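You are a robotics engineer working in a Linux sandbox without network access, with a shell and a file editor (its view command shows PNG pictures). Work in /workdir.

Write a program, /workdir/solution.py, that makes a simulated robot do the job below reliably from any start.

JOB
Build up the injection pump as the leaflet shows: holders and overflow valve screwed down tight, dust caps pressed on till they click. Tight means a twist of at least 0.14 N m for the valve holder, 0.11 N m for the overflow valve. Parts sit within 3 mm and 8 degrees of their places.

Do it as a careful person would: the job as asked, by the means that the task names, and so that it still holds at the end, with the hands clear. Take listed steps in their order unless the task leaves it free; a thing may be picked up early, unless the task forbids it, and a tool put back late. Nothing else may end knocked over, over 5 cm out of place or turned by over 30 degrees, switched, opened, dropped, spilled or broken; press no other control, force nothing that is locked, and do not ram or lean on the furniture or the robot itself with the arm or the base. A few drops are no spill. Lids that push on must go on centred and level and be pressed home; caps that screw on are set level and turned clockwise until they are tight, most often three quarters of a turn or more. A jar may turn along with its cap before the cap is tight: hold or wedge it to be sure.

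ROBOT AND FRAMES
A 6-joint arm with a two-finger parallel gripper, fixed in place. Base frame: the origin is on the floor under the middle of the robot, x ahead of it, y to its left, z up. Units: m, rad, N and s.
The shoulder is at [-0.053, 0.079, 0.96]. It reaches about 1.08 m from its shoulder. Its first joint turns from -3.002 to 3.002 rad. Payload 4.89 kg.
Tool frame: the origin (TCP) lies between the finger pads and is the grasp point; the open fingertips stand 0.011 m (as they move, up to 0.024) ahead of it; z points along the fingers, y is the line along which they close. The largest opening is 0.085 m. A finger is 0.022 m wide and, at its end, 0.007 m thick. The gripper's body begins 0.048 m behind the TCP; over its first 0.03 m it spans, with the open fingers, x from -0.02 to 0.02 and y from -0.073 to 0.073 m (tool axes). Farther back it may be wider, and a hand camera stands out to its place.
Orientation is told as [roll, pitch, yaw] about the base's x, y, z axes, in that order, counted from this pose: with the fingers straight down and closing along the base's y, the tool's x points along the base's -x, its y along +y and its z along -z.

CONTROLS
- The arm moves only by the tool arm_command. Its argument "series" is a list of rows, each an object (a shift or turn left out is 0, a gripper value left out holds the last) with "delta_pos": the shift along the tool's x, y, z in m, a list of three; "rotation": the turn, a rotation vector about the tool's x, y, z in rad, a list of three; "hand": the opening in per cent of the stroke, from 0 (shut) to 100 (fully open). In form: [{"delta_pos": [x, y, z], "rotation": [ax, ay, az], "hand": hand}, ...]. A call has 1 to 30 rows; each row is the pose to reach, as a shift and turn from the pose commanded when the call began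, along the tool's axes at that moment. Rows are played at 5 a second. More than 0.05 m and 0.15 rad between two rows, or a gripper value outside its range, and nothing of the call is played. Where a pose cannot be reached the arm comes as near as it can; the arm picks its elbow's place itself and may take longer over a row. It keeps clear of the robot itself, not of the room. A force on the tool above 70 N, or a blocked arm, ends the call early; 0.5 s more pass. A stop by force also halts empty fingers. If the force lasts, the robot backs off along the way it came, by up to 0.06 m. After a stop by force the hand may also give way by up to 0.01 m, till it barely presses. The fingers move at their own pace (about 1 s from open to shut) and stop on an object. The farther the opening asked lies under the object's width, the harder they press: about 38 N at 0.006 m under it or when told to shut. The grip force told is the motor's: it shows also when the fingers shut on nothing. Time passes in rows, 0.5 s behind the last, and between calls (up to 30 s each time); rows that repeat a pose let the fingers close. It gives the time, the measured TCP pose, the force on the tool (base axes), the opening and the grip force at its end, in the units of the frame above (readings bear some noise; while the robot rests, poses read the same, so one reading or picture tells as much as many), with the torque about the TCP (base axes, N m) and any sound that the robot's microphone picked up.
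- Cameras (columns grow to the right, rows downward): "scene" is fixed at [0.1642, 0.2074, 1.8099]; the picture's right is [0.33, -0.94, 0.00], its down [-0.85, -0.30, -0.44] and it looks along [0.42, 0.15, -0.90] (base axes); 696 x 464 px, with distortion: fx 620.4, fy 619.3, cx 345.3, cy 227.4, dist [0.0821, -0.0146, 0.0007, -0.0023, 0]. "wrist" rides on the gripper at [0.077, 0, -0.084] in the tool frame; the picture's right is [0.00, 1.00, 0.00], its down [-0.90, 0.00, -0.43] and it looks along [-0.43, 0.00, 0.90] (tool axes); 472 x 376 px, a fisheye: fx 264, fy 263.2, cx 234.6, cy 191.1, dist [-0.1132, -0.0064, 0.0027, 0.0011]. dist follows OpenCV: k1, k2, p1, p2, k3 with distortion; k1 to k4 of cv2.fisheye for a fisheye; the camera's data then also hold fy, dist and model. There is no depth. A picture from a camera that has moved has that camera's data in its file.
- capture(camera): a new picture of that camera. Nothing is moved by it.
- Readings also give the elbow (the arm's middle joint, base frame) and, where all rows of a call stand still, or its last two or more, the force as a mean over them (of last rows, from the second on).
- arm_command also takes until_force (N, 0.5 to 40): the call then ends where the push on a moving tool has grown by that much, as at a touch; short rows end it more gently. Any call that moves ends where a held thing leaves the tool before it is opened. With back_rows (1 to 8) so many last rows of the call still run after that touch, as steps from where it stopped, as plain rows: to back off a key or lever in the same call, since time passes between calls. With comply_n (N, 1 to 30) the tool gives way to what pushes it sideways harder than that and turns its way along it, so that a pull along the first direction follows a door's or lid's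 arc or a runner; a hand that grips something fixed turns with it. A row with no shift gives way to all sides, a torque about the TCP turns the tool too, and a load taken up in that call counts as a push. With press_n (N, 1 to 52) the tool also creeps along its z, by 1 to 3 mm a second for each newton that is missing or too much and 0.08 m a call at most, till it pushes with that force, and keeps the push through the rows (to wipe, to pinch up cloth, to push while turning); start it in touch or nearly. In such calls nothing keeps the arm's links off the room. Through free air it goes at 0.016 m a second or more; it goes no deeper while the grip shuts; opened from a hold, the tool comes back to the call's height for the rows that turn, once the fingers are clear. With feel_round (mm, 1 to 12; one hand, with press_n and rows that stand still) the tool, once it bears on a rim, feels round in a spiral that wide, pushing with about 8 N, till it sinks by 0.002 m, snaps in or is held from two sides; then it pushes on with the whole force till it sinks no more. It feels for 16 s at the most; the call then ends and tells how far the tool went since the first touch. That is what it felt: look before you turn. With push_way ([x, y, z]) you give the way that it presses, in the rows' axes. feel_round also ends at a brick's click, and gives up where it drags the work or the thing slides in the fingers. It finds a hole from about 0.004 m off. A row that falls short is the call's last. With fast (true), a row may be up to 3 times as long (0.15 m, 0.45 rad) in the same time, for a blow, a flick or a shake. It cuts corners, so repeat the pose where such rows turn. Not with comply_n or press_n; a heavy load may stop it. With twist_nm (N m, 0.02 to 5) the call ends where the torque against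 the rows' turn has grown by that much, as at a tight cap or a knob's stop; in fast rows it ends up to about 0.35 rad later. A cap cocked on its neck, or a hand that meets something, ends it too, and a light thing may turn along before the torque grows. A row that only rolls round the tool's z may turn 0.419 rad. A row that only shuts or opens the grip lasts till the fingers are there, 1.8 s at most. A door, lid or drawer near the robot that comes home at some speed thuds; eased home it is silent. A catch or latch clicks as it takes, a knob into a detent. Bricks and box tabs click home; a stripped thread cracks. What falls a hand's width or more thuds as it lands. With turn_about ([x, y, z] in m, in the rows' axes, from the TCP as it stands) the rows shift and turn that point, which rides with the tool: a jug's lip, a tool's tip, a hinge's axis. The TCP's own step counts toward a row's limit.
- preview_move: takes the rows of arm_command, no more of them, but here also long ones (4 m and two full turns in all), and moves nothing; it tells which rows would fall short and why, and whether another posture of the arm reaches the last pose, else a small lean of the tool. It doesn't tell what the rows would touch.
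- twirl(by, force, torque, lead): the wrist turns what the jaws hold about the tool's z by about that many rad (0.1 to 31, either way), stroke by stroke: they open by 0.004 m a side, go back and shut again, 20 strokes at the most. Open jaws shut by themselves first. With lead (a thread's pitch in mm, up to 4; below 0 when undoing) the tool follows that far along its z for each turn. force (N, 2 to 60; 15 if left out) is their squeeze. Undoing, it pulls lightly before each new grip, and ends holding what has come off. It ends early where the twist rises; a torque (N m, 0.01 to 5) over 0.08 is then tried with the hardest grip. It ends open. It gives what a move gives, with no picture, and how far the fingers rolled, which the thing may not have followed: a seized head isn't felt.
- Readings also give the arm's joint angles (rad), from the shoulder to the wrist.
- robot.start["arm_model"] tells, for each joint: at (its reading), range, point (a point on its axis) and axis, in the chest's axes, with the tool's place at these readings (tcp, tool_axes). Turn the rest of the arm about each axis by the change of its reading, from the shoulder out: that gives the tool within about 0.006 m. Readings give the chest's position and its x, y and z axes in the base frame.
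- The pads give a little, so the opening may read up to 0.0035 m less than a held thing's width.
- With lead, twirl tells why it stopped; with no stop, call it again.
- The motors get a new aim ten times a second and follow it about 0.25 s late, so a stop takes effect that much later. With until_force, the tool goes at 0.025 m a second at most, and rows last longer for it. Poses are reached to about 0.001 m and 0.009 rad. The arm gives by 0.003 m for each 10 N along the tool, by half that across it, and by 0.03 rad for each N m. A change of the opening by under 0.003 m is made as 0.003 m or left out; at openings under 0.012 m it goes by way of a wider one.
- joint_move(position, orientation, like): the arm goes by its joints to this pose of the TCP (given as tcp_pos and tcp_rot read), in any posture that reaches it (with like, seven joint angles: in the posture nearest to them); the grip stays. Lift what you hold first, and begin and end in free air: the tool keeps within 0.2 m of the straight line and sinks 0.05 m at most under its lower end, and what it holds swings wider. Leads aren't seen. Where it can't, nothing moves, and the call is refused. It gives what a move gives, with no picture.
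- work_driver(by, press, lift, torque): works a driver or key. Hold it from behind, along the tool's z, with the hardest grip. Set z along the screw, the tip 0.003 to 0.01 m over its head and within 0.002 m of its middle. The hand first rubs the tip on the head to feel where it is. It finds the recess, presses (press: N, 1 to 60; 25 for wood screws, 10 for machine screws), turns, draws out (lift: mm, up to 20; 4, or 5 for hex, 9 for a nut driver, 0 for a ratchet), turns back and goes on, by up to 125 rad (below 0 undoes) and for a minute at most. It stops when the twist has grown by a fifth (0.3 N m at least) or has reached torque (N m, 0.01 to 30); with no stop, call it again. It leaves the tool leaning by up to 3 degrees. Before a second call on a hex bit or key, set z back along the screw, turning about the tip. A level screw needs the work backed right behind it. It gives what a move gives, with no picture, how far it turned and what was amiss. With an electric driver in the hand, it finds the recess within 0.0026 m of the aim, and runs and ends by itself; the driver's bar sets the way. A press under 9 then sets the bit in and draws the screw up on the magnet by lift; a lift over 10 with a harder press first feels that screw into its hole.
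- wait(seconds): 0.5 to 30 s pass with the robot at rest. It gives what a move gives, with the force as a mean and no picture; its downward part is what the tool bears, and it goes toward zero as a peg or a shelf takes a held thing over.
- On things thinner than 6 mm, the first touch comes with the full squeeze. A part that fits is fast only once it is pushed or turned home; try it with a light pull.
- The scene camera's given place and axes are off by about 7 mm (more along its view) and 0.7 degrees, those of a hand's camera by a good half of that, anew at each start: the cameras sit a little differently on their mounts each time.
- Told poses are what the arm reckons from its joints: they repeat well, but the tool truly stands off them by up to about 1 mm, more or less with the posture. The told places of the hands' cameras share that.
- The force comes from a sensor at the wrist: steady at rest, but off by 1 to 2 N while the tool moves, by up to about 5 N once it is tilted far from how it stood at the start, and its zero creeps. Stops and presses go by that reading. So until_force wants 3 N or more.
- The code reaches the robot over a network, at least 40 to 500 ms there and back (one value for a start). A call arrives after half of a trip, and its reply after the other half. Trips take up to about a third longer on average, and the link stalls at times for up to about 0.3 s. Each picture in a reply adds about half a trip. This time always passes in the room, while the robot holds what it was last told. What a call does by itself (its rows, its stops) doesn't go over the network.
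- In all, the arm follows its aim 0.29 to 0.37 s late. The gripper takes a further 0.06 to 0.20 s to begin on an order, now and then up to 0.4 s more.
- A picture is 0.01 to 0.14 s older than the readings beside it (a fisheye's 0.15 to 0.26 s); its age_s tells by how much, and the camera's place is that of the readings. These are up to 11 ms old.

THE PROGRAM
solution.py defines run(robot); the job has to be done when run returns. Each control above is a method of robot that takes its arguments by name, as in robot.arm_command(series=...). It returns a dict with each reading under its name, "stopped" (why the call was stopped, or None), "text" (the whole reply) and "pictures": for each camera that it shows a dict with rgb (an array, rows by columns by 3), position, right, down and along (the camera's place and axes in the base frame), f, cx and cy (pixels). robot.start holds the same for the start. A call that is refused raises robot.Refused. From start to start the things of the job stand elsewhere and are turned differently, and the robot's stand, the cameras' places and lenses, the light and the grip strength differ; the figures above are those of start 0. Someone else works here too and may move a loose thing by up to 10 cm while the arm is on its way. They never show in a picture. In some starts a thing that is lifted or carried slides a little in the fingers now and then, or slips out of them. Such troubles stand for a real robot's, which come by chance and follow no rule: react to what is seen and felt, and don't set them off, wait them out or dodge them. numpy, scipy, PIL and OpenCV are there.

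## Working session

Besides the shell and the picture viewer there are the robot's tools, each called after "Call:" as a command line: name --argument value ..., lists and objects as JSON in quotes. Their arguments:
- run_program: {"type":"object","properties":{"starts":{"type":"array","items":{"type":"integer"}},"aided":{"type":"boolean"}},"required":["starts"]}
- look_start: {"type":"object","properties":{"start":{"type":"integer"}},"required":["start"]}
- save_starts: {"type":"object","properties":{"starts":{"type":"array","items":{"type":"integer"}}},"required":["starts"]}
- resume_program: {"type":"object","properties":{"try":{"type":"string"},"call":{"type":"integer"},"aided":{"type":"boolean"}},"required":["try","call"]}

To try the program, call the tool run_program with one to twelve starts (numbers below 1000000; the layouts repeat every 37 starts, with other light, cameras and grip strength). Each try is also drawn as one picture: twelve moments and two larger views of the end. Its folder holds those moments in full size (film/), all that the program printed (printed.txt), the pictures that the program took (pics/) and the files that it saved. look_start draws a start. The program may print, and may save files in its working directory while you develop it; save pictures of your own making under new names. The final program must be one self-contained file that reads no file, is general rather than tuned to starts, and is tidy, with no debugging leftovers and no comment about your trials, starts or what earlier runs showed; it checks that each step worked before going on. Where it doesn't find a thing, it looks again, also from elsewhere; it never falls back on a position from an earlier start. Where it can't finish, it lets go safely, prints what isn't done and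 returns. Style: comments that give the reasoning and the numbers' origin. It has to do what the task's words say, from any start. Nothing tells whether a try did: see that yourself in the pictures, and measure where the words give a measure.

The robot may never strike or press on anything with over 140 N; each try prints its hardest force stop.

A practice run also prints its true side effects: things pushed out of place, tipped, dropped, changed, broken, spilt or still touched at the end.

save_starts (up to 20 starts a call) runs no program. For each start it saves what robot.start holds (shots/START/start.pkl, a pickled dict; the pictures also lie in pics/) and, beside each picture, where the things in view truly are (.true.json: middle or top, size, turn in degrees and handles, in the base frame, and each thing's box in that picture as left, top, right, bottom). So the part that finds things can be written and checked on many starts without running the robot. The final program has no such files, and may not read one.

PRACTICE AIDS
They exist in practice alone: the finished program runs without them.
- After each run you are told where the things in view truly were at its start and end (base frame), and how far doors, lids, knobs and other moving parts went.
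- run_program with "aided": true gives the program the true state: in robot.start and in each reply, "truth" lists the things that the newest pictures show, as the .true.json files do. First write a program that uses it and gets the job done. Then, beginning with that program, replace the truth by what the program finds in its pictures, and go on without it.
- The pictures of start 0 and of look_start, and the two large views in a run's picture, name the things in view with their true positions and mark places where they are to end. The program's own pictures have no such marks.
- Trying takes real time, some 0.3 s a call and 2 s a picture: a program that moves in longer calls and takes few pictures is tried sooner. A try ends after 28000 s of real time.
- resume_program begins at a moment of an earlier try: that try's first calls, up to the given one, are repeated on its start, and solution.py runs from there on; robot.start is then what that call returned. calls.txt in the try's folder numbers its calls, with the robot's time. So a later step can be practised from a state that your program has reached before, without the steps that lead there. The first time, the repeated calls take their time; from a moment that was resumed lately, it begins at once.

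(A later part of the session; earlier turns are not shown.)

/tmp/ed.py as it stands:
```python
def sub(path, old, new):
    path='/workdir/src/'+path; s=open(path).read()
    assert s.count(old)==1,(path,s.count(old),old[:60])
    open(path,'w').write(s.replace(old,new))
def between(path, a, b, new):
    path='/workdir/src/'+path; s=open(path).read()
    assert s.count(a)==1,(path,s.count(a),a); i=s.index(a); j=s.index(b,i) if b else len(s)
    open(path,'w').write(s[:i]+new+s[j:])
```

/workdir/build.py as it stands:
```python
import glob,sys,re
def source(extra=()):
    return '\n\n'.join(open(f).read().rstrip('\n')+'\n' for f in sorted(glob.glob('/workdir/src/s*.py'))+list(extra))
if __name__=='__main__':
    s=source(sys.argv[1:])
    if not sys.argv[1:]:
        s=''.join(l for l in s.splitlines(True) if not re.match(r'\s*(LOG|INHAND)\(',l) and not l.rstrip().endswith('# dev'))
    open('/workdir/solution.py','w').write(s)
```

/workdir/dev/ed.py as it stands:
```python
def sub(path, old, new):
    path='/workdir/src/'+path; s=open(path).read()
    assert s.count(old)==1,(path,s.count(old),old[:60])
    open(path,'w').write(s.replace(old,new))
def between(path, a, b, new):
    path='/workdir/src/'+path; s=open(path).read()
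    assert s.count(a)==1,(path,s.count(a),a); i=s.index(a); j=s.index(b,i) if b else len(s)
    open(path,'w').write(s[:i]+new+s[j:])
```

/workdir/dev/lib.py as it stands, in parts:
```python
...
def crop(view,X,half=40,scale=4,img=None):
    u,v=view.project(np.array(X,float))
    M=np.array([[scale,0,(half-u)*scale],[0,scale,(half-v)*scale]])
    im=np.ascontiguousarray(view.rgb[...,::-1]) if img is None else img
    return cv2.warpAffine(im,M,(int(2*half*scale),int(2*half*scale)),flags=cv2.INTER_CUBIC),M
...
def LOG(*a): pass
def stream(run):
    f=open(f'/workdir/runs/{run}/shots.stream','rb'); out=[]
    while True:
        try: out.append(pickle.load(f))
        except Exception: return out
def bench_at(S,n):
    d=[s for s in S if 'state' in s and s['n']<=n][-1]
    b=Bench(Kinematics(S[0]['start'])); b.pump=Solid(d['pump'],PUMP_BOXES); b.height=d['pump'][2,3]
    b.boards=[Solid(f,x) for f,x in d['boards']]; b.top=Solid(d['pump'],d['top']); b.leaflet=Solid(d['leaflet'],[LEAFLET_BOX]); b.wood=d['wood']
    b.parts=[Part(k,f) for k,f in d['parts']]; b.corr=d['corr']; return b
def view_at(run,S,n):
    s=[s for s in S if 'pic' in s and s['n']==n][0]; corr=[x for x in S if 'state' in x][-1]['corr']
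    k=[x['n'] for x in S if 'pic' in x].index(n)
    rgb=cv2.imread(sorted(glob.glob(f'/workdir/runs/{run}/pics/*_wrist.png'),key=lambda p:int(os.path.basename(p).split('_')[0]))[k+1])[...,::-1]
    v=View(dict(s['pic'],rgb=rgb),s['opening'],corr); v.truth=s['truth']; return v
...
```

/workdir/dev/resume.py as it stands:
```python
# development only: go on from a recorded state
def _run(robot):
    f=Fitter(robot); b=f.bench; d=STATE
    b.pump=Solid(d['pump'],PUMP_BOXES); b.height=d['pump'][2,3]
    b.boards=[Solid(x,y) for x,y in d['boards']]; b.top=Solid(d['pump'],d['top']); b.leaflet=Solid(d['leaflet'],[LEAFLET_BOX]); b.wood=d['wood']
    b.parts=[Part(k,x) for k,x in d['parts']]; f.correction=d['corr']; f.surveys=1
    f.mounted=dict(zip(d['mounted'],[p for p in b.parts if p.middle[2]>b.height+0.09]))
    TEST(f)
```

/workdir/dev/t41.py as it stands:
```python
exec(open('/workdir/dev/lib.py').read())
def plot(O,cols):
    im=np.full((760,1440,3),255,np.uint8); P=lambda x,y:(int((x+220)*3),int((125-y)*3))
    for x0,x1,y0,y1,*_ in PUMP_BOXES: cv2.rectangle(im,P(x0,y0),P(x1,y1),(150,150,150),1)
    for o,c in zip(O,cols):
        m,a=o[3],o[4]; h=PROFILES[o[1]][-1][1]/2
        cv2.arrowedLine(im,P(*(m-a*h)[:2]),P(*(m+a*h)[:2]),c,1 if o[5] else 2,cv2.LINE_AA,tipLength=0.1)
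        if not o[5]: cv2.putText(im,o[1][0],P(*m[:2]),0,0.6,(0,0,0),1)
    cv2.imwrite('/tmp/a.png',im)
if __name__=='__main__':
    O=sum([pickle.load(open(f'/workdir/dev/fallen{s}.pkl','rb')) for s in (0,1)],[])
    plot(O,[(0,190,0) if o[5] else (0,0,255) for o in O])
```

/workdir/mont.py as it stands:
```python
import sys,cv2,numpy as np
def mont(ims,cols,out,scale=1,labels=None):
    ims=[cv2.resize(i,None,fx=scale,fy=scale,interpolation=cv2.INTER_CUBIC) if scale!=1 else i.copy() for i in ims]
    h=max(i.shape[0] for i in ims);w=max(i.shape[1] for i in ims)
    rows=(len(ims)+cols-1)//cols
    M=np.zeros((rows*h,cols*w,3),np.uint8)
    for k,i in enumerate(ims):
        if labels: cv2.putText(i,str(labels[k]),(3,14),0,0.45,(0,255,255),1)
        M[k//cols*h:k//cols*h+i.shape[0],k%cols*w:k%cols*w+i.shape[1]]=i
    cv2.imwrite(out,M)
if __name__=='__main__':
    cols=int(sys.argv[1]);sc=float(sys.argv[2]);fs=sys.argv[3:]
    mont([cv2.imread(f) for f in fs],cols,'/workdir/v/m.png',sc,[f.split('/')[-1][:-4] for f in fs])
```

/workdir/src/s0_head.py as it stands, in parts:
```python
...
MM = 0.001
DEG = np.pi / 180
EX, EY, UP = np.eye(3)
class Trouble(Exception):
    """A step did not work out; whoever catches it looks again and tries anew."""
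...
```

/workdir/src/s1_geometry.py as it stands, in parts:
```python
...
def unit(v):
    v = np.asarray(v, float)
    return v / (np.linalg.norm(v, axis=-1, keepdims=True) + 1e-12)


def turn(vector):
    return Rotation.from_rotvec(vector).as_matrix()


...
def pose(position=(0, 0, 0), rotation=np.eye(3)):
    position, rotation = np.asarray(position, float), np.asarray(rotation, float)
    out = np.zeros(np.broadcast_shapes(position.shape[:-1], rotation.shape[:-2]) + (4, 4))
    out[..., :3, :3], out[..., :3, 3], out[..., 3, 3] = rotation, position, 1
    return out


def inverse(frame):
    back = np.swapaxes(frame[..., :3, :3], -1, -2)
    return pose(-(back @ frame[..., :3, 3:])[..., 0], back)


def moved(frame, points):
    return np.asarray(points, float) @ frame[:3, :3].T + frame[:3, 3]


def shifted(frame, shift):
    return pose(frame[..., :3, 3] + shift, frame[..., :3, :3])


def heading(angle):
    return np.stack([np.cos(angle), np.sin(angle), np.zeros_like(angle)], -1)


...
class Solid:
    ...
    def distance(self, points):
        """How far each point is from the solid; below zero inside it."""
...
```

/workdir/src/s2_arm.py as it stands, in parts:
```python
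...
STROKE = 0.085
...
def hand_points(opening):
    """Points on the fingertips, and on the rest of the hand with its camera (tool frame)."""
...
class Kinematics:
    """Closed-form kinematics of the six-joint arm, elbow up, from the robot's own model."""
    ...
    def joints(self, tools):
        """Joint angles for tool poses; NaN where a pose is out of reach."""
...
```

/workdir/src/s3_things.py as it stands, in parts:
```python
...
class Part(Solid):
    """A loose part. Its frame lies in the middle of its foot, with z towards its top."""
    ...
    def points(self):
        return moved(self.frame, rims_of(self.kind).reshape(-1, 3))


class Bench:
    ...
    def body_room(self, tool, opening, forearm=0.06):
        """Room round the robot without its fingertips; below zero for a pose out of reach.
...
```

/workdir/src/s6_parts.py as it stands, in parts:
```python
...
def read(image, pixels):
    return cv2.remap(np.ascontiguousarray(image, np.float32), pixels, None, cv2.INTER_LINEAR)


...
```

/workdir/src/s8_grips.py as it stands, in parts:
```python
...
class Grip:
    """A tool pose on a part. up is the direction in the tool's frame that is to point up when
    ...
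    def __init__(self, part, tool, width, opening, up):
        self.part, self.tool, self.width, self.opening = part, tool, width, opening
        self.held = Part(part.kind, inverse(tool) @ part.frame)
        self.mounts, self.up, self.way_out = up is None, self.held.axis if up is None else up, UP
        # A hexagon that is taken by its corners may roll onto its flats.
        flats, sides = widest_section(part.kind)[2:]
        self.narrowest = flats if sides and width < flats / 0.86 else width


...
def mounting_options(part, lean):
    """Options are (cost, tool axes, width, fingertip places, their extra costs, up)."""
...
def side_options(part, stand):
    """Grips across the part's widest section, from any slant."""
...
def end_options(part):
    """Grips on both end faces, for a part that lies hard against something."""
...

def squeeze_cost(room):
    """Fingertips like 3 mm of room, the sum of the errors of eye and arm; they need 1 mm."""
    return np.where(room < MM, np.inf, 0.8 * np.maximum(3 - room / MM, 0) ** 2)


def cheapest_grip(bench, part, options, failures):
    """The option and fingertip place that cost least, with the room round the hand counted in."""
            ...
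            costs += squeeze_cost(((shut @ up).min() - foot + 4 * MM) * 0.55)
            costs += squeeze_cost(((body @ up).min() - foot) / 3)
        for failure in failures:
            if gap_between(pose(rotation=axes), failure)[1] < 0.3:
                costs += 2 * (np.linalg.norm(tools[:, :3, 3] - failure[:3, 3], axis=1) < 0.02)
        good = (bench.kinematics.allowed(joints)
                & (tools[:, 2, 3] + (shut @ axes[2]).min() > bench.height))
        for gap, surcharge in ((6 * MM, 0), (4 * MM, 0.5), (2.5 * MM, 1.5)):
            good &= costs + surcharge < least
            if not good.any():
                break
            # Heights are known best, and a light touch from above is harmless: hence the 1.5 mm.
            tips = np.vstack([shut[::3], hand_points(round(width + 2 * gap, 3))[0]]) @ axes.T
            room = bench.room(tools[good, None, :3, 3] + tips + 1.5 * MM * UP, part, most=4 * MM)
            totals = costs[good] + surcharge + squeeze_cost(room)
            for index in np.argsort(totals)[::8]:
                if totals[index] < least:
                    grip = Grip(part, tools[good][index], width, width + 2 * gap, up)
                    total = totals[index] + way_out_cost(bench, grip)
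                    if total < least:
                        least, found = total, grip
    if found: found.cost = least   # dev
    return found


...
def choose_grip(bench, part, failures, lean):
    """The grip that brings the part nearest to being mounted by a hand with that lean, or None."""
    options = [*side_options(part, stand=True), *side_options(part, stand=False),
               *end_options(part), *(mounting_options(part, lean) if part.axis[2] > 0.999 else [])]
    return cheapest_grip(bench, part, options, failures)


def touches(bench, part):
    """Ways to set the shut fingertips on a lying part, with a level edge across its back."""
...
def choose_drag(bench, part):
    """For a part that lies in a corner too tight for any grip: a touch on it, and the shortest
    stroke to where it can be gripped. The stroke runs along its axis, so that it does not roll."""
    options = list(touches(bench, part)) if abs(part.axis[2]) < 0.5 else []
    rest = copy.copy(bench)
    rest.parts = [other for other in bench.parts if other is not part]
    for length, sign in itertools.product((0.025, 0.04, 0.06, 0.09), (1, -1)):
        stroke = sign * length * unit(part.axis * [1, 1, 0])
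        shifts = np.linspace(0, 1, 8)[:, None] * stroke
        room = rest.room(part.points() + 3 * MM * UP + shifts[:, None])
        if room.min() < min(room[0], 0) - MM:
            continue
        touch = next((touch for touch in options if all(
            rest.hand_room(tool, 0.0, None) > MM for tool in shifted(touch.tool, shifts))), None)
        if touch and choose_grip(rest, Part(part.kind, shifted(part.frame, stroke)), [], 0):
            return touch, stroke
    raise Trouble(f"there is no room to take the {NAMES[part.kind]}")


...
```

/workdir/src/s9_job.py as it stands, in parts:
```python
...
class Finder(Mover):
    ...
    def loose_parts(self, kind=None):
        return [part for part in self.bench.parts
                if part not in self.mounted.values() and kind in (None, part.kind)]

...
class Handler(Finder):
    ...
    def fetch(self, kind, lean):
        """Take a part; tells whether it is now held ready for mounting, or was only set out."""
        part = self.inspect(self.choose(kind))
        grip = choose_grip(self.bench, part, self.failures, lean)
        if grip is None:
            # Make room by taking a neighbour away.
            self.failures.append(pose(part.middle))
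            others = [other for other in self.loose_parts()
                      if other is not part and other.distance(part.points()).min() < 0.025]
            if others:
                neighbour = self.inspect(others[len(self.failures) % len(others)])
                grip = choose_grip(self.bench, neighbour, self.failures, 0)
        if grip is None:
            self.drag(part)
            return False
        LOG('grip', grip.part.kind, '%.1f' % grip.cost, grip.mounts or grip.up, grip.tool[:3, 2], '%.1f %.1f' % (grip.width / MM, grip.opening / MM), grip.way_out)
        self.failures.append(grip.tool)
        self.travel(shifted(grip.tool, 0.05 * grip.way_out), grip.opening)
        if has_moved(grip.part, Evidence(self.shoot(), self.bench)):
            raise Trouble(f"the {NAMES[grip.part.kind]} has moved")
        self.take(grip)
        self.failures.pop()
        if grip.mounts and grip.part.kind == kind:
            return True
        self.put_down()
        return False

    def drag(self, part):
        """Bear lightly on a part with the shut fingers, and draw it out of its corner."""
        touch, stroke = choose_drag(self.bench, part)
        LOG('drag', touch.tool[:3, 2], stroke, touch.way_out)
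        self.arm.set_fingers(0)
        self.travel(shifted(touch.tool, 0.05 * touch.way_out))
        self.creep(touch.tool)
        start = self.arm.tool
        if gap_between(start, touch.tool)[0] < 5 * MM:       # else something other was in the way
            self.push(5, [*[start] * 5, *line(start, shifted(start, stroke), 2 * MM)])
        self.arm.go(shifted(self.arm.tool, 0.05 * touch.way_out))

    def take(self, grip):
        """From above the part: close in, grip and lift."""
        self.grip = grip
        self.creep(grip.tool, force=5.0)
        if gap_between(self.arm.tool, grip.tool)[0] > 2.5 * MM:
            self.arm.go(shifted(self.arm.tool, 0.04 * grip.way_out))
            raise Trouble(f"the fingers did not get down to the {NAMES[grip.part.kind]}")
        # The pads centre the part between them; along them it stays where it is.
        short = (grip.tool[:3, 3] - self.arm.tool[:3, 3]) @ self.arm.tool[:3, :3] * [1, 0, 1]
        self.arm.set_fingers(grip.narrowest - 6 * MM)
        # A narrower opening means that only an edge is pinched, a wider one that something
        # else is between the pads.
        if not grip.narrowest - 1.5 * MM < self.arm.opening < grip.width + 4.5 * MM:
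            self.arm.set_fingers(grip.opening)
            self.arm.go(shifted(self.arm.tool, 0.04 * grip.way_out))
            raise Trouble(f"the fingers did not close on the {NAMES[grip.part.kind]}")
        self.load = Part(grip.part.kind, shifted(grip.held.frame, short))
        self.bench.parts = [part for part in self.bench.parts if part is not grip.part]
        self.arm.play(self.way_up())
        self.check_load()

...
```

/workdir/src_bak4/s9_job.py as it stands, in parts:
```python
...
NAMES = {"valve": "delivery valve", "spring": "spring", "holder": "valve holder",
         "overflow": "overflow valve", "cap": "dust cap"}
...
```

View /workdir/runs/017_start82/film.png

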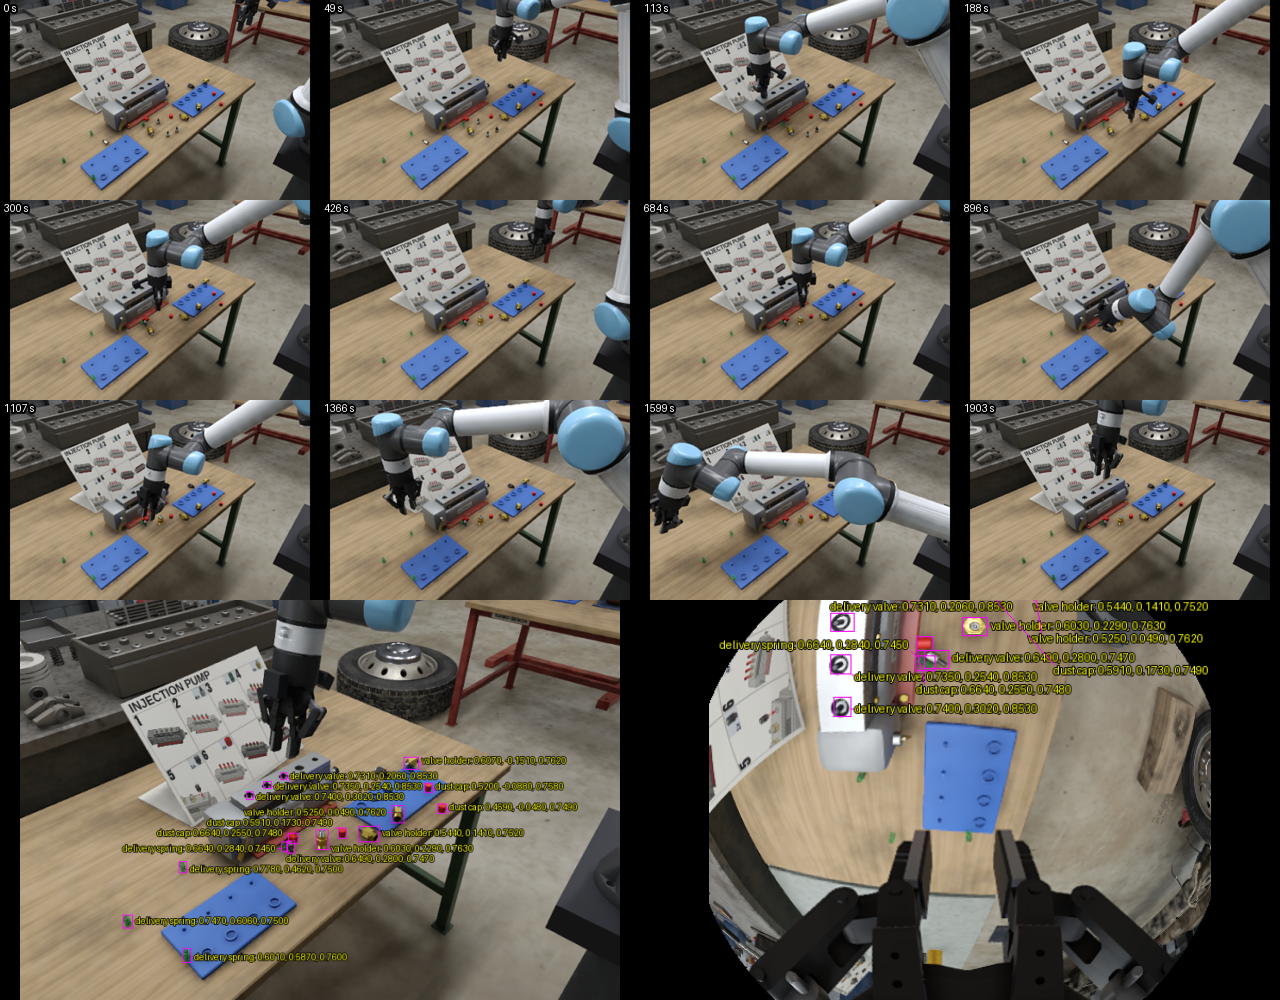

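```bash
cd /workdir && export OMP_NUM_THREADS=1 OPENBLAS_NUM_THREADS=1 && cat dev/t42.py | head -80; cat > dev/t51.py <<'E'
exec(open('/workdir/dev/lib.py').read())
run='017_start82'; S=stream(run)
st=[s['n'] for s in S if 'state' in s]; print(st[:16])
n=st[13]; b=bench_at(S,n)
near=[p for p in b.parts if np.linalg.norm(p.middle-[0.65,0.28,0.747])<0.05]
for p in near: print(p.kind,moved(inverse(b.pump.frame),p.middle),p.axis@b.pump.frame[:3,:3])
pics=[s['n'] for s in S if 'pic' in s and s['n']<=n][-2:]
ims=[]
for k in pics:
    v=view_at(run,S,k); ims+= [crop(v,near[0].middle,60,4)[0]]
cv2.imwrite('/tmp/a.png',np.hstack(ims))
E
python3 dev/t51.py
```

```text
exec(open('/workdir/dev/t41.py').read().split("if __name__")[0])
O=[o for o in sum([pickle.load(open(f'/workdir/dev/fallen{s}.pkl','rb')) for s in (0,1)],[]) if not o[5] and not(-160<o[3][0]<-100 and abs(o[3][1])<42)]
B={r:bench_at(stream(r),100) for r in {o[0] for o in O}}
SHOVE=0.025
def shove_ways(bench, part):
    ways = heading(np.arange(16) * np.pi / 8)
    steps = np.linspace(0, SHOVE, 6)[:, None, None] * ways[:, None, None]
    room = bench.room(part.points() + 3 * MM * UP + steps, part)
    free = room.min(1) > np.minimum(room[:, 0], 0) - MM
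    # more room for the hand above it
    gain = bench.room(part.middle + 0.05 * UP + steps[:, [0, -1]], part, most=0.05) @ [-1, 1]
    return [ways[i] for i in np.argsort(-gain) if free[i] and gain[i] > 3 * MM]
def choose_shove(bench, part, tried=0):
    tips = hand_points(0.0)[0]
    end = tips[tips[:, 2] > fingertip(0) - MM]
    turns, _ = tool_turns(np.arange(0, 61, 15) * DEG, 12, 12)
    turns = turns[bench.kinematics.allowed(bench.kinematics.joints(pose(part.middle - fingertip(0) * turns[:, :, 2], turns)))]
    turns = [axes for axes in turns if bench.body_room(pose(part.middle - fingertip(0) * axes[:, 2], axes), 0) > -0.012]
    pts = part.points(); low = pts[:, 2].min()
    for way in shove_ways(bench, part):
        side = np.cross(UP, way)
        for axes in turns:
            hand = tips @ axes.T; hand0 = hand[hand[:, 2] < hand[:, 2].min() + 0.5 * MM].mean(0)
            a, s, h = np.reshape(np.meshgrid(np.arange(4, 40, 4), np.arange(-15, 16, 5), [-2, 2]), (3, -1, 1)) * MM
            places = part.middle - a * way + s * side + h * UP - hand0
            e = end @ axes.T
            ok = part.distance(places[:, None] + e).min(1) > 1.5 * MM
            places = places[ok]
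            deep = np.min([part.distance(places[:, None] + e + way * d).min(1) for d in (0.007, 0.011)], 0)
            places = places[np.argsort(deep)][np.sort(deep) < -2.5 * MM]
            for d in (0, SHOVE / 2, SHOVE):
                if len(places): places = places[bench.room(places[:, None] + hand + way * d, part if d else None, most=3 * MM) > MM]
            for p in places[:3]:
                g = Grip(part, pose(p, axes), 0, 0, UP)
                if way_out_cost(bench, g) < np.inf and bench.body_room(shifted(g.tool, SHOVE * way), 0) > 3 * MM:
                    return g, way
def oblique(b,p):
    for a in (20,-20,40,-40):
        q=Part(p.kind,pose(p.middle,turn(a*DEG*UP))@pose(-p.middle)@p.frame); b.parts=[q]
        if cheapest_grip(b,q,[*side_options(q,False),*end_options(q)],[]): return a
res=[]
for o in O[int(sys.argv[1])::2]:
    b=B[o[0]]; p=Part(o[1],o[2]); ob=oblique(b,p); b.parts=[p]; t=time.time(); s=choose_shove(b,p); t=time.time()-t; g=None
    if s:
        q=Part(p.kind,shifted(p.frame,0.02*s[1])); b.parts=[q]; g=choose_grip(b,q,[],0)
    res.append((o,ob is not None,s is not None,g is not None,t)); pickle.dump(res,open(f'/tmp/sh{sys.argv[1]}.pkl','wb'))
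print(len(res),np.mean([r[1:] for r in res],0),max(r[4] for r in res))
[40, 46, 71, 93, 118, 130, 136, 142, 154, 160, 167, 173, 190, 196, 234, 240]
cap [-0.0187 -0.0716  0.0092] [-0.0138  0.9999  0.    ]
spring [-0.0482 -0.0737  0.006 ] [-0.535  -0.8449  0.    ]
valve [-0.042  -0.0878  0.0073] [-0.5559 -0.8312  0.    ]
```

View /tmp/a.png

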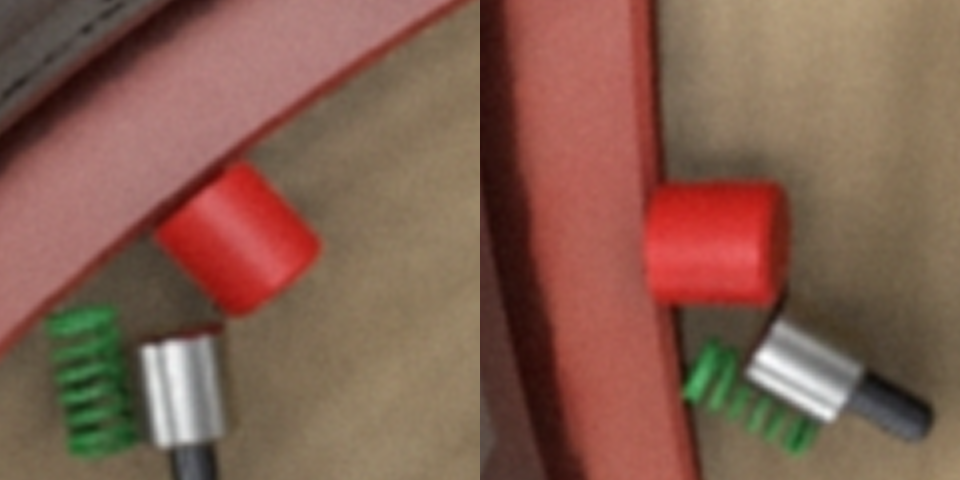

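```bash
cd /workdir && export OMP_NUM_THREADS=1 OPENBLAS_NUM_THREADS=1 && cat > dev/t52.py <<'E'
exec(open('/workdir/dev/lib.py').read())
run='017_start82'; S=stream(run)
b=bench_at(S,196)
part=[p for p in b.parts if np.linalg.norm(p.middle-[0.65,0.28,0.747])<0.005][0]
T=list(touches(b,part)); print('touches',len(T))
rest=copy.copy(b); rest.parts=[o for o in b.parts if o is not part]
for length, sign in itertools.product((0.025, 0.04, 0.06, 0.09), (1, -1)):
    stroke = sign * length * unit(part.axis * [1, 1, 0])
    shifts = np.linspace(0, 1, 8)[:, None] * stroke
    room = rest.room(part.points() + 3 * MM * UP + shifts[:, None])
    print(length,sign,(room*1000).round(1), choose_grip(rest, Part(part.kind, shifted(part.frame, stroke)), [], 0) is not None)
E
python3 dev/t52.py; ls runs | grep -E 'start(9|46|83)$'; for r in $(ls runs | grep -E 'start(9)$'); do echo $r; grep -A1 'inspected spring' runs/$r/log.txt | grep '^#' | cut -c1-160; done
```

```text
touches 414
0.025 1 [0.5 1.2 1.2 1.1 1.  1.2 2.9 2.9] True
0.025 -1 [ 0.5 -1.5 -3.5 -5.6 -4.4 -3.2 -4.7 -5.1] False
0.04 1 [0.5 1.2 1.1 0.9 2.9 2.9 2.9 2.9] True
0.04 -1 [ 0.5 -2.7 -6.  -2.6 -4.7 -5.8 -5.1 -5.1] False
0.06 1 [0.5 1.1 0.9 2.9 2.9 2.9 2.9 2.9] True
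0.06 -1 [ 0.5 -4.4 -2.6 -5.1 -5.1 -5.1 -7.1 -9.7] False
0.09 1 [0.5 1.  2.9 2.9 2.9 2.9 2.9 2.9] True
0.09 -1 [ 0.5 -5.6 -5.1 -5.1 -7.1 -9.7 -9.7 -9.7] False
007_start9
011_start9
017_start83
007_start9
011_start9
# inspected spring [0.6627 0.3048 0.7507] tilt 0 err [-0.3  0.8  0.7] true tilt 0
# grip spring 0.0 True [ 0.0337  0.009  -0.9994] 10.5 22.5 [0. 0. 1.]
# inspected spring [0.7139 0.4535 0.7507] tilt 0 err [-0.1  0.5  0.7] true tilt 0
# grip spring 0.0 True [ 0.  0. -1.] 10.5 22.5 [0. 0. 1.]
# inspected spring [0.6902 0.5302 0.7607] tilt 0 err [0.2 0.2 0.7] true tilt 0
# grip spring 0.0 True [ 0.  0. -1.] 10.5 22.5 [0. 0. 1.]
# inspected spring [0.8909 0.5946 0.7507] tilt 0 err [-0.1  1.6  0.7] true tilt 0
# TROUBLE there is no room to take a spring
# inspected spring [0.8913 0.5946 0.7507] tilt 0 err [0.3 1.6 0.7] true tilt 0
# TROUBLE there is no room to take a spring
# inspected spring [0.8907 0.5946 0.7507] tilt 0 err [-0.3  1.6  0.7] true tilt 0
# grip spring 12.2 [ 0.7934  0.     -0.6088] [ 0.7866 -0.1036 -0.6088] 10.5 22.5 [0. 0. 1.]
# inspected spring [0.6839 0.4323 0.7507] tilt 0 err [-0.1  0.3  0.7] true tilt 0
# grip spring 0.0 True [ 0.  0. -1.] 10.5 22.5 [0. 0. 1.]
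```

```bash
cd /workdir && export OMP_NUM_THREADS=1 OPENBLAS_NUM_THREADS=1 && cat > dev/t53.py <<'E'
exec(open('/workdir/dev/lib.py').read())
rows=[]
for r in sorted(os.listdir('/workdir/runs')):
    if not os.path.exists(f'/workdir/runs/{r}/shots.stream') or int(r[:3])<11: continue
    S=stream(r); st=[s for s in S if 'state' in s]
    if not st or 'start' not in S[0]: continue
    n=int(r.split('start')[1]); K=Kinematics(S[0]['start'])
    rows.append((n%37,r,K.base.round(4),st[0]['pump'][:3,3].round(4),round(np.arctan2(*st[0]['pump'][1::-1,0])/DEG,1)))
for x in sorted(rows,key=lambda x:x[0]):
    if sum(y[0]==x[0] for y in rows)>1: print(*x)
E
python3 dev/t53.py
```

```text
0 011_start0 [ 0.06   -0.0001  0.9599] [0.7416 0.3562 0.7403] -91.2
0 014_start74 [0.0599 0.0001 0.9599] [0.7422 0.355  0.7399] -91.4
2 011_start2 [0.06   0.     0.9599] [ 0.7256 -0.3344  0.7389] -89.6
2 014_start76 [0.0599 0.0001 0.96  ] [ 0.7244 -0.3349  0.7408] -89.0
4 011_start4 [ 0.0601 -0.0001  0.96  ] [0.9365 0.1534 0.7401] -101.9
4 012_start41 [0.06 0.   0.96] [0.9362 0.1533 0.738 ] -101.9
4 017_start78 [0.06   0.0001 0.9601] [0.9362 0.153  0.7393] -102.0
5 011_start5 [0.06   0.0001 0.9601] [0.7681 0.5291 0.7405] -78.2
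5 012_start42 [0.0601 0.     0.9599] [0.7686 0.5287 0.7397] -78.1
5 017_start79 [ 0.0601 -0.0001  0.9601] [0.7677 0.5293 0.7386] -77.9
9 011_start9 [ 0.0601 -0.0001  0.96  ] [0.8376 0.374  0.7402] -86.3
9 017_start83 [ 0.06   -0.0003  0.9599] [0.8379 0.3734 0.74  ] -85.9
11 011_start11 [ 0.06   -0.0002  0.9599] [0.6605 0.3869 0.7395] -81.6
11 017_start85 [0.0599 0.0001 0.96  ] [0.6609 0.3864 0.7397] -81.8
12 012_start49 [0.0603 0.     0.9598] [0.7308 0.2789 0.7397] -93.9
12 014_start86 [0.0598 0.0002 0.96  ] [0.7305 0.2783 0.7397] -93.8
12 017_start123 [0.0599 0.     0.9601] [0.7301 0.279  0.7392] -94.0
13 011_start13 [0.0599 0.     0.9599] [0.738  0.3554 0.7397] -80.5
13 017_start87 [0.06   0.0002 0.9598] [0.7381 0.3558 0.7402] -80.4
24 011_start24 [0.06   0.     0.9599] [0.8379 0.1128 0.7395] -104.3
24 012_start61 [0.0599 0.     0.96  ] [0.838  0.1135 0.7388] -104.4
28 014_start65 [ 0.06   -0.0001  0.9599] [0.8249 0.202  0.7403] -103.8
28 017_start102 [ 0.0599 -0.0001  0.9599] [0.825  0.2014 0.7397] -103.7
33 014_start70 [ 0.0601 -0.0001  0.9599] [0.7682 0.4451 0.7395] -76.1
33 015_start70 [ 0.0601 -0.0001  0.9599] [0.7682 0.4451 0.7395] -76.1
33 016_start70 [ 0.0601 -0.0001  0.9599] [0.7682 0.4451 0.7395] -76.1
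33 017_start107 [0.06   0.0001 0.96  ] [0.7681 0.445  0.738 ] -76.4
```

```bash
cd /workdir && export OMP_NUM_THREADS=1 OPENBLAS_NUM_THREADS=1 && grep -c 'TROUBLE there is no room' runs/01[1-7]*/log.txt | grep -v ':0'; echo; grep -h '# grip' runs/01[1-7]*/log.txt | awk '{c=$4; b=(c<1)?"<1":(c<5)?"1-5":(c<9)?"5-9":(c<12)?"9-12":">12"; n[b]++} END{for(k in n) print k,n[k]}'; grep '# grip' runs/01[1-7]*/log.txt | awk '$4>11.5' | cut -c1-150; grep -h 'TROUBLE' runs/01[2-7]*/log.txt | cut -c1-90 | sed 's/row [0-9]*/row N/' | sort | uniq -c | sort -rn
```

```text
runs/011_start2/log.txt:1
runs/011_start9/log.txt:2
runs/012_start49/log.txt:2
runs/013_start63/log.txt:4
runs/014_start70/log.txt:36
runs/017_start82/log.txt:34
runs/017_start83/log.txt:36

5-9 127
1-5 197
<1 812
>12 25
9-12 112
runs/011_start0/log.txt:# grip overflow 11.7 [ 0.3827  0.     -0.9239] [ 0.364   0.1183 -0.9239] 21.9 33.9 [0. 0. 1.]
runs/011_start11/log.txt:# grip holder 14.4 [-0. -0. -1.] [ 0.342   0.3647 -0.866 ] 24.0 29.0 [0. 0. 1.]
runs/011_start13/log.txt:# grip overflow 13.3 [-0. -0. -1.] [ 0.6313 -0.1209 -0.766 ] 38.0 50.0 [0. 0. 1.]
runs/011_start2/log.txt:# grip holder 13.8 [ 0. -0. -1.] [ 0.1305  0.4827 -0.866 ] 24.0 29.0 [0. 0. 1.]
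runs/011_start9/log.txt:# grip spring 12.2 [ 0.7934  0.     -0.6088] [ 0.7866 -0.1036 -0.6088] 10.5 22.5 [0. 0. 1.]
runs/011_start9/log.txt:# grip holder 11.6 [-0. -0. -1.] [ 0.4439  0.2301 -0.866 ] 46.0 58.0 [0. 0. 1.]
runs/012_start49/log.txt:# grip valve 18.1 [ 0.866 -0.    -0.5  ] [ 0.     0.866 -0.5  ] 14.8 26.8 [-0.    -0.866  0.5  ]
runs/012_start61/log.txt:# grip cap 12.5 [ 0.866  0.    -0.5  ] [ 0.5   -0.    -0.866] 17.0 29.0 [0. 0. 1.]
runs/013_start58/log.txt:# grip holder 13.8 [-0. -0. -1.] [ 0.6197  0.4503 -0.6428] 46.0 58.0 [0. 0. 1.]
runs/013_start58/log.txt:# grip holder 14.2 [-0. -0. -1.] [ 0.4045  0.2939 -0.866 ] 46.0 58.0 [0. 0. 1.]
runs/013_start58/log.txt:# grip holder 14.7 [-0. -0. -1.] [ 0.52    0.3778 -0.766 ] 46.0 58.0 [0. 0. 1.]
runs/013_start58/log.txt:# grip holder 15.8 [-0. -0. -1.] [ 0.2767  0.201  -0.9397] 46.0 58.0 [0. 0. 1.]
runs/013_start58/log.txt:# grip holder 15.9 [-0. -0. -1.] [ 0.6197  0.4503 -0.6428] 46.0 58.0 [0. 0. 1.]
runs/013_start58/log.txt:# grip holder 15.9 [-0. -0. -1.] [ 0.52    0.3778 -0.766 ] 46.0 58.0 [-0.2767 -0.201   0.9397]
runs/013_start59/log.txt:# grip holder 12.1 [-0. -0. -1.] [ 0.3058 -0.1531 -0.9397] 46.0 58.0 [0. 0. 1.]
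runs/013_start63/log.txt:# grip spring 12.4 [-0.3827  0.     -0.9239] [ 0.3794  0.05   -0.9239] 10.5 15.5 [0. 0. 1.]
runs/013_start69/log.txt:# grip holder 11.9 [-0. -0. -1.] [ 0.4886 -0.1063 -0.866 ] 46.0 58.0 [0. 0. 1.]
runs/013_start71/log.txt:# grip holder 12.3 [-0. -0. -1.] [-0.1186  0.0407 -0.9921] 46.0 58.0 [0. 0. 1.]
runs/014_start66/log.txt:# grip spring 11.9 [-0. -0. -1.] [ 0. -0. -1.] 21.0 33.0 [0. 0. 1.]
runs/014_start66/log.txt:# grip overflow 12.4 [-0. -0. -1.] [-0. -0. -1.] 38.0 50.0 [0. 0. 1.]
runs/014_start72/log.txt:# grip overflow 11.9 [-0. -0. -1.] [-0. -0. -1.] 38.0 50.0 [0. 0. 1.]
runs/014_start74/log.txt:# grip overflow 13.7 [-0.3827 -0.     -0.9239] [ 0.364   0.1183 -0.9239] 21.9 33.9 [0. 0. 1.]
runs/014_start74/log.txt:# grip cap 12.0 [-0. -0. -1.] [ 0.1701 -0.0348 -0.9848] 17.0 29.0 [0. 0. 1.]
runs/014_start76/log.txt:# grip holder 13.0 [ 0.5   -0.    -0.866] [ 0.4827 -0.1305 -0.866 ] 27.7 39.7 [-0.4827  0.1305  0.866 ]
runs/014_start86/log.txt:# grip holder 11.6 [ 0.866  0.    -0.5  ] [ 0.6312  0.1978 -0.75  ] 24.0 29.0 [0. 0. 1.]
runs/017_start107/log.txt:# grip holder 13.0 [-0. -0. -1.] [ 0.5005  0.4033 -0.766 ] 46.0 58.0 [0. 0. 1.]
runs/017_start85/log.txt:# grip holder 14.6 [-0. -0. -1.] [ 0.4338  0.4743 -0.766 ] 46.0 58.0 [0. 0. 1.]
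runs/017_start87/log.txt:# grip overflow 13.8 [-0. -0. -1.] [ 0.4899 -0.1001 -0.866 ] 38.0 50.0 [0. 0. 1.]
runs/017_start89/log.txt:# grip valve 17.0 [-0. -0. -1.] [ 0.0087  0.1734 -0.9848] 30.0 35.0 [0. 0. 1.]
runs/017_start89/log.txt:# grip valve 12.5 [-0.3827  0.     -0.9239] [ 0.3284  0.2306 -0.916 ] 14.8 26.8 [0. 0. 1.]
runs/017_start89/log.txt:# grip holder 12.2 [-0. -0. -1.] [ 0.159  -0.0699 -0.9848] 46.0 58.0 [0. 0. 1.]
     38 # TROUBLE there is no room to take a delivery valve
     36 # TROUBLE there is no room to take the spring
     34 # TROUBLE there is no room to take the delivery valve
     20 # TROUBLE a delivery valve is no longer where it was
     19 # TROUBLE no free way to the next pose
     11 # TROUBLE no place to look from
     10 # TROUBLE the arm did not get to its goal (stopped in row N: the held thing left the tool;
      6 # TROUBLE the valve holder slipped out of the fingers
      5 # TROUBLE the overflow valve slipped out of the fingers
      5 # TROUBLE the fingers did not get down to the valve holder
      5 # TROUBLE the delivery valve slipped out of the fingers
      4 # TROUBLE there is no room to take a spring
      3 # TROUBLE the arm did not get to its goal (stopped in row N: the held thing left the tool
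      2 # TROUBLE a valve holder is no longer where it was
      1 # TROUBLE the valve holder is no longer where it was
      1 # TROUBLE the fingers did not close on the valve holder
      1 # TROUBLE the fingers did not close on the delivery valve
      1 # TROUBLE the dust cap is no longer where it was
      1 # TROUBLE the dust cap did not go in
      1 # TROUBLE a overflow valve is no longer where it was
```

```bash
cd /workdir && cat dev/t41.py; cat dev/t43.py | head -30; cat build.py; cat dev/mkresume.py
```

```text
exec(open('/workdir/dev/lib.py').read())
def plot(O,cols):
    im=np.full((760,1440,3),255,np.uint8); P=lambda x,y:(int((x+220)*3),int((125-y)*3))
    for x0,x1,y0,y1,*_ in PUMP_BOXES: cv2.rectangle(im,P(x0,y0),P(x1,y1),(150,150,150),1)
    for o,c in zip(O,cols):
        m,a=o[3],o[4]; h=PROFILES[o[1]][-1][1]/2
        cv2.arrowedLine(im,P(*(m-a*h)[:2]),P(*(m+a*h)[:2]),c,1 if o[5] else 2,cv2.LINE_AA,tipLength=0.1)
        if not o[5]: cv2.putText(im,o[1][0],P(*m[:2]),0,0.6,(0,0,0),1)
    cv2.imwrite('/tmp/a.png',im)
if __name__=='__main__':
    O=sum([pickle.load(open(f'/workdir/dev/fallen{s}.pkl','rb')) for s in (0,1)],[])
    plot(O,[(0,190,0) if o[5] else (0,0,255) for o in O])
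exec(open('/workdir/dev/t41.py').read().split("if __name__")[0])
R=sum([pickle.load(open(f'/tmp/sh{s}.pkl','rb')) for s in (0,1)],[])
print(len(R),np.mean([r[1:] for r in R],0))
plot([r[0] for r in R],[(0,170,0) if r[3] else (0,200,255) if r[2] else (255,0,0) if r[1] else (0,0,255) for r in R])
import glob,sys,re
def source(extra=()):
    return '\n\n'.join(open(f).read().rstrip('\n')+'\n' for f in sorted(glob.glob('/workdir/src/s*.py'))+list(extra))
if __name__=='__main__':
    s=source(sys.argv[1:])
    if not sys.argv[1:]:
        s=''.join(l for l in s.splitlines(True) if not re.match(r'\s*(LOG|INHAND)\(',l) and not l.rstrip().endswith('# dev'))
    open('/workdir/solution.py','w').write(s)
# mkresume.py run call 'test code'
exec(open('/workdir/dev/lib.py').read())
d=[s for s in stream(sys.argv[1]) if 'state' in s and s['n']<=int(sys.argv[2])][-1]
open('/tmp/state.py','w').write(f'STATE=pickle.loads({pickle.dumps(d)!r})\n'+sys.argv[3]+'\n')
os.system('cd /workdir; python3 build.py dev/rec2.py dev/resume.py /tmp/state.py')
```

```bash
cd /workdir && for p in 'no free way' 'no place to look' 'did not get down' 'did not close' 'did not go in' 'no longer'; do echo "== $p"; grep -c "TROUBLE.*$p" runs/01[2-7]*/log.txt | grep -v ':0'; done; grep -n '^#' runs/013_start58/log.txt | grep -B2 -A2 'did not get down' | grep -v 'has_moved\|loose' | cut -c1-130 | head -30; grep -n '^#' runs/013_start63/log.txt | grep -B2 -A2 'no room' | grep -v 'has_moved\|loose' | cut -c1-130 | head -20
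```

```text
== no free way
runs/013_start62/log.txt:15
runs/013_start64/log.txt:4
== no place to look
runs/012_start49/log.txt:11
== did not get down
runs/013_start58/log.txt:5
== did not close
runs/012_start49/log.txt:1
runs/013_start63/log.txt:1
== did not go in
runs/017_start107/log.txt:1
== no longer
runs/012_start49/log.txt:20
runs/012_start54/log.txt:1
runs/013_start64/log.txt:1
runs/014_start68/log.txt:1
runs/017_start78/log.txt:1
runs/017_start85/log.txt:1
293:# grip holder 13.8 [-0. -0. -1.] [ 0.6197  0.4503 -0.6428] 46.0 58.0 [0. 0. 1.]
300:# TROUBLE the fingers did not get down to the valve holder
309:# inspected holder [ 0.7474 -0.3191  0.7524] tilt 107
--
472:# grip holder 14.2 [-0. -0. -1.] [ 0.4045  0.2939 -0.866 ] 46.0 58.0 [0. 0. 1.]
479:# TROUBLE the fingers did not get down to the valve holder
488:# inspected holder [ 0.8268 -0.0774  0.7506] tilt 90
489:# grip holder 14.7 [-0. -0. -1.] [ 0.52    0.3778 -0.766 ] 46.0 58.0 [0. 0. 1.]
496:# TROUBLE the fingers did not get down to the valve holder
505:# inspected holder [ 0.8267 -0.0766  0.7509] tilt 90
506:# grip holder 15.8 [-0. -0. -1.] [ 0.2767  0.201  -0.9397] 46.0 58.0 [0. 0. 1.]
513:# TROUBLE the fingers did not get down to the valve holder
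522:# inspected holder [ 0.8266 -0.0767  0.7511] tilt 90
523:# grip holder 15.9 [-0. -0. -1.] [ 0.6197  0.4503 -0.6428] 46.0 58.0 [0. 0. 1.]
530:# TROUBLE the fingers did not get down to the valve holder
247:# inspected spring [0.7155 0.1721 0.7454] tilt 90
248:# TROUBLE there is no room to take a spring
257:# inspected spring [0.4811 0.0287 0.7506] tilt 0
--
369:# inspected spring [0.7158 0.1725 0.7454] tilt 90
370:# TROUBLE there is no room to take a spring
379:# inspected spring [0.7136 0.1685 0.7486] tilt 74
380:# TROUBLE there is no room to take a spring
389:# inspected spring [0.7072 0.1662 0.7589] tilt 4
390:# TROUBLE there is no room to take a spring
399:# inspected spring [0.7069 0.1664 0.7594] tilt 0
```

```bash
cd /workdir && cp -r src src_bak5 && export OMP_NUM_THREADS=1 OPENBLAS_NUM_THREADS=1 && cat > dev/t54.py <<'E'
exec(open('/workdir/dev/lib.py').read())
S=stream('017_start83')
b=bench_at(S,260); K=b.kinematics
p=[q for q in b.parts if q.kind=='spring' and q.middle[0]>0.87][0]
b.parts.remove(p)
for angle in (8,15,22,30):
  for side in range(0,360,30):
    hinge=p.frame[:3,:3]@heading(side*DEG)
    q=Part(p.kind,pose(p.middle,turn(angle*DEG*hinge))@pose(-p.middle)@p.frame)
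    t=time.time()
    opts=[o for o in [*side_options(q,True),*side_options(q,False)] if abs(o[1][:,1]@hinge)<0.26]
    g=cheapest_grip(b,q,opts,[])
    if g: print(angle,side,'cost %.1f'%g.cost,'z',g.tool[:3,2],'y',g.tool[:3,1],'room %.1f'%(b.body_room(g.tool,g.opening)*1000),'joints',K.joints(g.tool).round(2),'real %.1f'%(p.distance(moved(g.tool,hand_points(round(g.opening,3))[0])).min()*1000),g.way_out,'%.1fs'%(time.time()-t))
E
python3 dev/t54.py
```

```text
8 0 cost 10.5 z [ 0.7663 -0.1186 -0.6314] y [-0.2588 -0.9565 -0.1344] room 3.1 joints [ 0.63  1.57  0.28  2.56  2.15 -2.41] real 4.4 [0. 0. 1.] 2.7s
8 330 cost 10.0 z [ 0.8077 -0.1337 -0.5743] y [-0.2541 -0.9578 -0.1344] room 3.7 joints [ 0.64  1.62  0.21  2.62  2.2  -2.44] real 4.5 [0. 0. 1.] 0.6s
15 330 cost 10.9 z [ 0.7432 -0.1148 -0.6591] y [0.3658 0.8946 0.2566] room 3.1 joints [0.62 1.56 0.27 2.51 2.13 0.92] real 1.9 [0. 0. 1.] 1.4s
22 180 cost 11.2 z [ 0.683  -0.0952 -0.7242] y [-0.2588  0.8956 -0.3618] room 3.8 joints [0.61 1.56 0.19 2.37 2.06 0.04] real 2.4 [0. 0. 1.] 0.3s
22 210 cost 9.4 z [ 0.7309 -0.0899 -0.6766] y [-0.2237  0.905  -0.3618] room 4.1 joints [0.62 1.56 0.25 2.48 2.09 0.04] real 2.4 [0. 0. 1.] 1.3s
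22 330 cost 9.4 z [ 0.7448 -0.1242 -0.6556] y [0.4636 0.803  0.3746] room 4.4 joints [0.62 1.56 0.27 2.51 2.13 1.1 ] real 2.3 [0. 0. 1.] 2.7s
30 180 cost 9.9 z [ 0.8365 -0.0559 -0.5451] y [ 0.2588 -0.8365  0.483 ] room 6.4 joints [0.63 1.58 0.33 2.78 2.14 2.96] real 0.2 [0. 0. 1.] 0.3s
30 210 cost 8.3 z [ 0.7255 -0.0392 -0.6871] y [ 0.433 -0.75   0.5  ] room 8.8 joints [0.61 1.52 0.33 2.55 2.03 2.87] real 1.3 [0. 0. 1.] 0.7s
30 240 cost 11.4 z [ 0.5935 -0.054  -0.803 ] y [ 0.595  -0.6424  0.483 ] room 5.1 joints [0.59 1.52 0.22 2.26 1.95 2.77] real 0.5 [0. 0. 1.] 2.1s
30 300 cost 7.7 z [ 0.6272 -0.076  -0.7751] y [-0.6783 -0.5423 -0.4957] room 10.0 joints [ 0.59  1.5   0.28  2.33  1.99 -1.65] real 1.4 [0. 0. 1.] 4.7s
30 330 cost 7.9 z [ 0.6394 -0.0686 -0.7658] y [-0.6424 -0.595  -0.483 ] room 8.4 joints [ 0.59  1.5   0.3   2.37  1.99 -1.72] real 1.5 [0. 0. 1.] 4.1s
```

```bash
cd /workdir && export OMP_NUM_THREADS=1 OPENBLAS_NUM_THREADS=1 && cat > /tmp/e.py <<'E'
exec(open('/workdir/dev/ed.py').read())
sub('s8_grips.py','''        self.held = Part(part.kind, inverse(tool) @ part.frame)
''','''        aside = moved(inverse(tool), part.middle) * EY           # the pads centre the part
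        self.held = Part(part.kind, shifted(inverse(tool) @ part.frame, -aside))
''')
sub('s8_grips.py','''def squeeze_cost(room):''','''def off_centre(options):
    """The level ones of the grips, with the hand set aside and opened wider: one finger then
    sweeps the part to the middle. The knuckles stand 65 mm out at any opening up to 64 mm, so
    this keeps them off a wall beside the part."""
    for (cost, axes, width, places, *rest), aside in itertools.product(options, (8, -8, 16, -16)):
        if abs(axes[2, 1]) < 0.1:
            yield cost + 3 + abs(aside) / 8, axes, width, places + aside * MM * axes[:, 1], *rest


def squeeze_cost(room):''')
sub('s8_grips.py','''            good &= costs + surcharge < least
            if not good.any():
                break
            # Heights are known best, and a light touch from above is harmless: hence the 1.5 mm.
            tips = np.vstack([shut[::3], hand_points(round(width + 2 * gap, 3))[0]]) @ axes.T
''','''            good &= costs + surcharge < least
            if not good.any():
                break
            opening = width + 2 * (gap + abs((places[0] - part.middle) @ axes[:, 1]))
            if opening > STROKE:
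                continue
            closing = [hand_points(round(on_the_way, 3))[0][::3]
                       for on_the_way in np.arange(width, opening, 14 * MM)]
            # Heights are known best, and a light touch from above is harmless: hence the 1.5 mm.
            tips = np.vstack([*closing, hand_points(round(opening, 3))[0]]) @ axes.T
''')
sub('s8_grips.py','''Grip(part, tools[good][index], width, width + 2 * gap, up)''','''Grip(part, tools[good][index], width, opening, up)''')
sub('s8_grips.py','''    options = [*side_options(part, stand=True), *side_options(part, stand=False),
               *end_options(part), *(mounting_options(part, lean) if part.axis[2] > 0.999 else [])]
''','''    options = [*side_options(part, stand=True), *side_options(part, stand=False),
               *end_options(part)]
    options += [*off_centre(options), *(mounting_options(part, lean) if part.axis[2] > 0.999 else [])]
''')
between('s9_job.py','''        grip = choose_grip(self.bench, part, self.failures, lean)
        if grip is None:
            # Make room''','''        LOG('grip',''','''        grip = choose_grip(self.bench, part, self.failures, lean) or self.make_room(part)
        if grip is None:
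            return False
''')
sub('s9_job.py','''        if grip.mounts and grip.part.kind == kind:''','''        if grip.mounts and grip.part is part:''')
sub('s9_job.py','''    def drag(self, part):
        """Bear lightly on a part with the shut fingers, and draw it out of its corner."""
        touch, stroke = choose_drag(self.bench, part)
''','''    def make_room(self, part):
        """For a part that allows no grip: give a grip on a neighbour that can be taken away.
        Failing that, drag the part or a neighbour clear, and give None."""
        def apart(other):
            return -np.inf if other is part else other.distance(part.points()).min()

        self.failures.append(pose(part.middle))
        crowd = sorted((other for other in self.loose_parts() if apart(other) < 0.025), key=apart)
        for other in crowd[1:]:
            if grip := choose_grip(self.bench, other, self.failures, 0):
                return grip
        for other in crowd:
            if drag := choose_drag(self.bench, other):
                return self.drag(*drag)
        raise Trouble(f"there is no room to take the {NAMES[part.kind]}")

    def drag(self, touch, stroke):
        """Bear lightly on a part with the shut fingers, and draw it out of its corner."""
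''')
sub('s8_grips.py','''            return touch, stroke
    raise Trouble(f"there is no room to take the {NAMES[part.kind]}")''','''            return touch, stroke
    return None''')
sub('s9_job.py','''        # The pads centre the part between them; along them it stays where it is.
''','''        # Along the pads the part stays where it is, even if the hand has fallen short.
''')
E
python3 /tmp/e.py && cat > dev/t55.py <<'E'
exec(open('/workdir/dev/lib.py').read())
S=stream('017_start83')
b=bench_at(S,260); K=b.kinematics
p0=[q for q in b.parts if q.kind=='spring' and q.middle[0]>0.87][0]
b.parts.remove(p0)
for d in ((0,0),(0,-3),(3,0),(3,-3),(-3,3),(10,-10)):
    p=Part('spring',shifted(p0.frame,np.array([*d,0])*MM)); b.parts.append(p); t=time.time()
    g=choose_grip(b,p,[],0); b.parts.remove(p)
    if g: print(d,'cost %.1f'%g.cost,'z',g.tool[:3,2],'open %.1f'%(g.opening*1000),'room %.1f'%(b.body_room(g.tool,g.opening)*1000),'joints',K.joints(g.tool).round(2),g.way_out,'held',g.held.middle*1000,g.held.axis,'%.1fs'%(time.time()-t))
    else: print(d,None,time.time()-t)
E
python3 dev/t55.py
```

```text
(0, 0) cost 10.6 z [ 0.7071 -0.     -0.7071] open 54.5 room 8.7 joints [ 0.61  1.51  0.34  2.54  1.99 -2.69] [0. 0. 1.] held [-0.      0.     22.4951] [ 0.7071  0.     -0.7071] 22.9s
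(0, -3) cost 11.1 z [ 0.7071  0.     -0.7071] open 54.5 room 5.7 joints [0.6  1.5  0.37 2.56 1.98 0.45] [0. 0. 1.] held [ 0.      0.     22.4951] [-0.7071  0.     -0.7071] 29.1s
(3, 0) cost 10.9 z [ 0.7071 -0.     -0.7071] open 54.5 room 8.5 joints [ 0.6   1.53  0.31  2.53  1.98 -2.69] [0. 0. 1.] held [-0.      0.     22.4951] [ 0.7071  0.     -0.7071] 34.0s
(3, -3) cost 11.4 z [ 0.7071  0.     -0.7071] open 54.5 room 5.5 joints [0.6  1.52 0.34 2.54 1.98 0.45] [0. 0. 1.] held [ 0.      0.     22.4951] [-0.7071  0.     -0.7071] 32.8s
(-3, 3) cost 7.9 z [ 0.7866 -0.1036 -0.6088] open 22.5 room 4.8 joints [ 0.63  1.57  0.3   2.62  2.15 -2.61] [0. 0. 1.] held [-2.5    -0.     20.4951] [ 0.7934  0.     -0.6088] 7.6s
(10, -10) None 43.60148358345032
```

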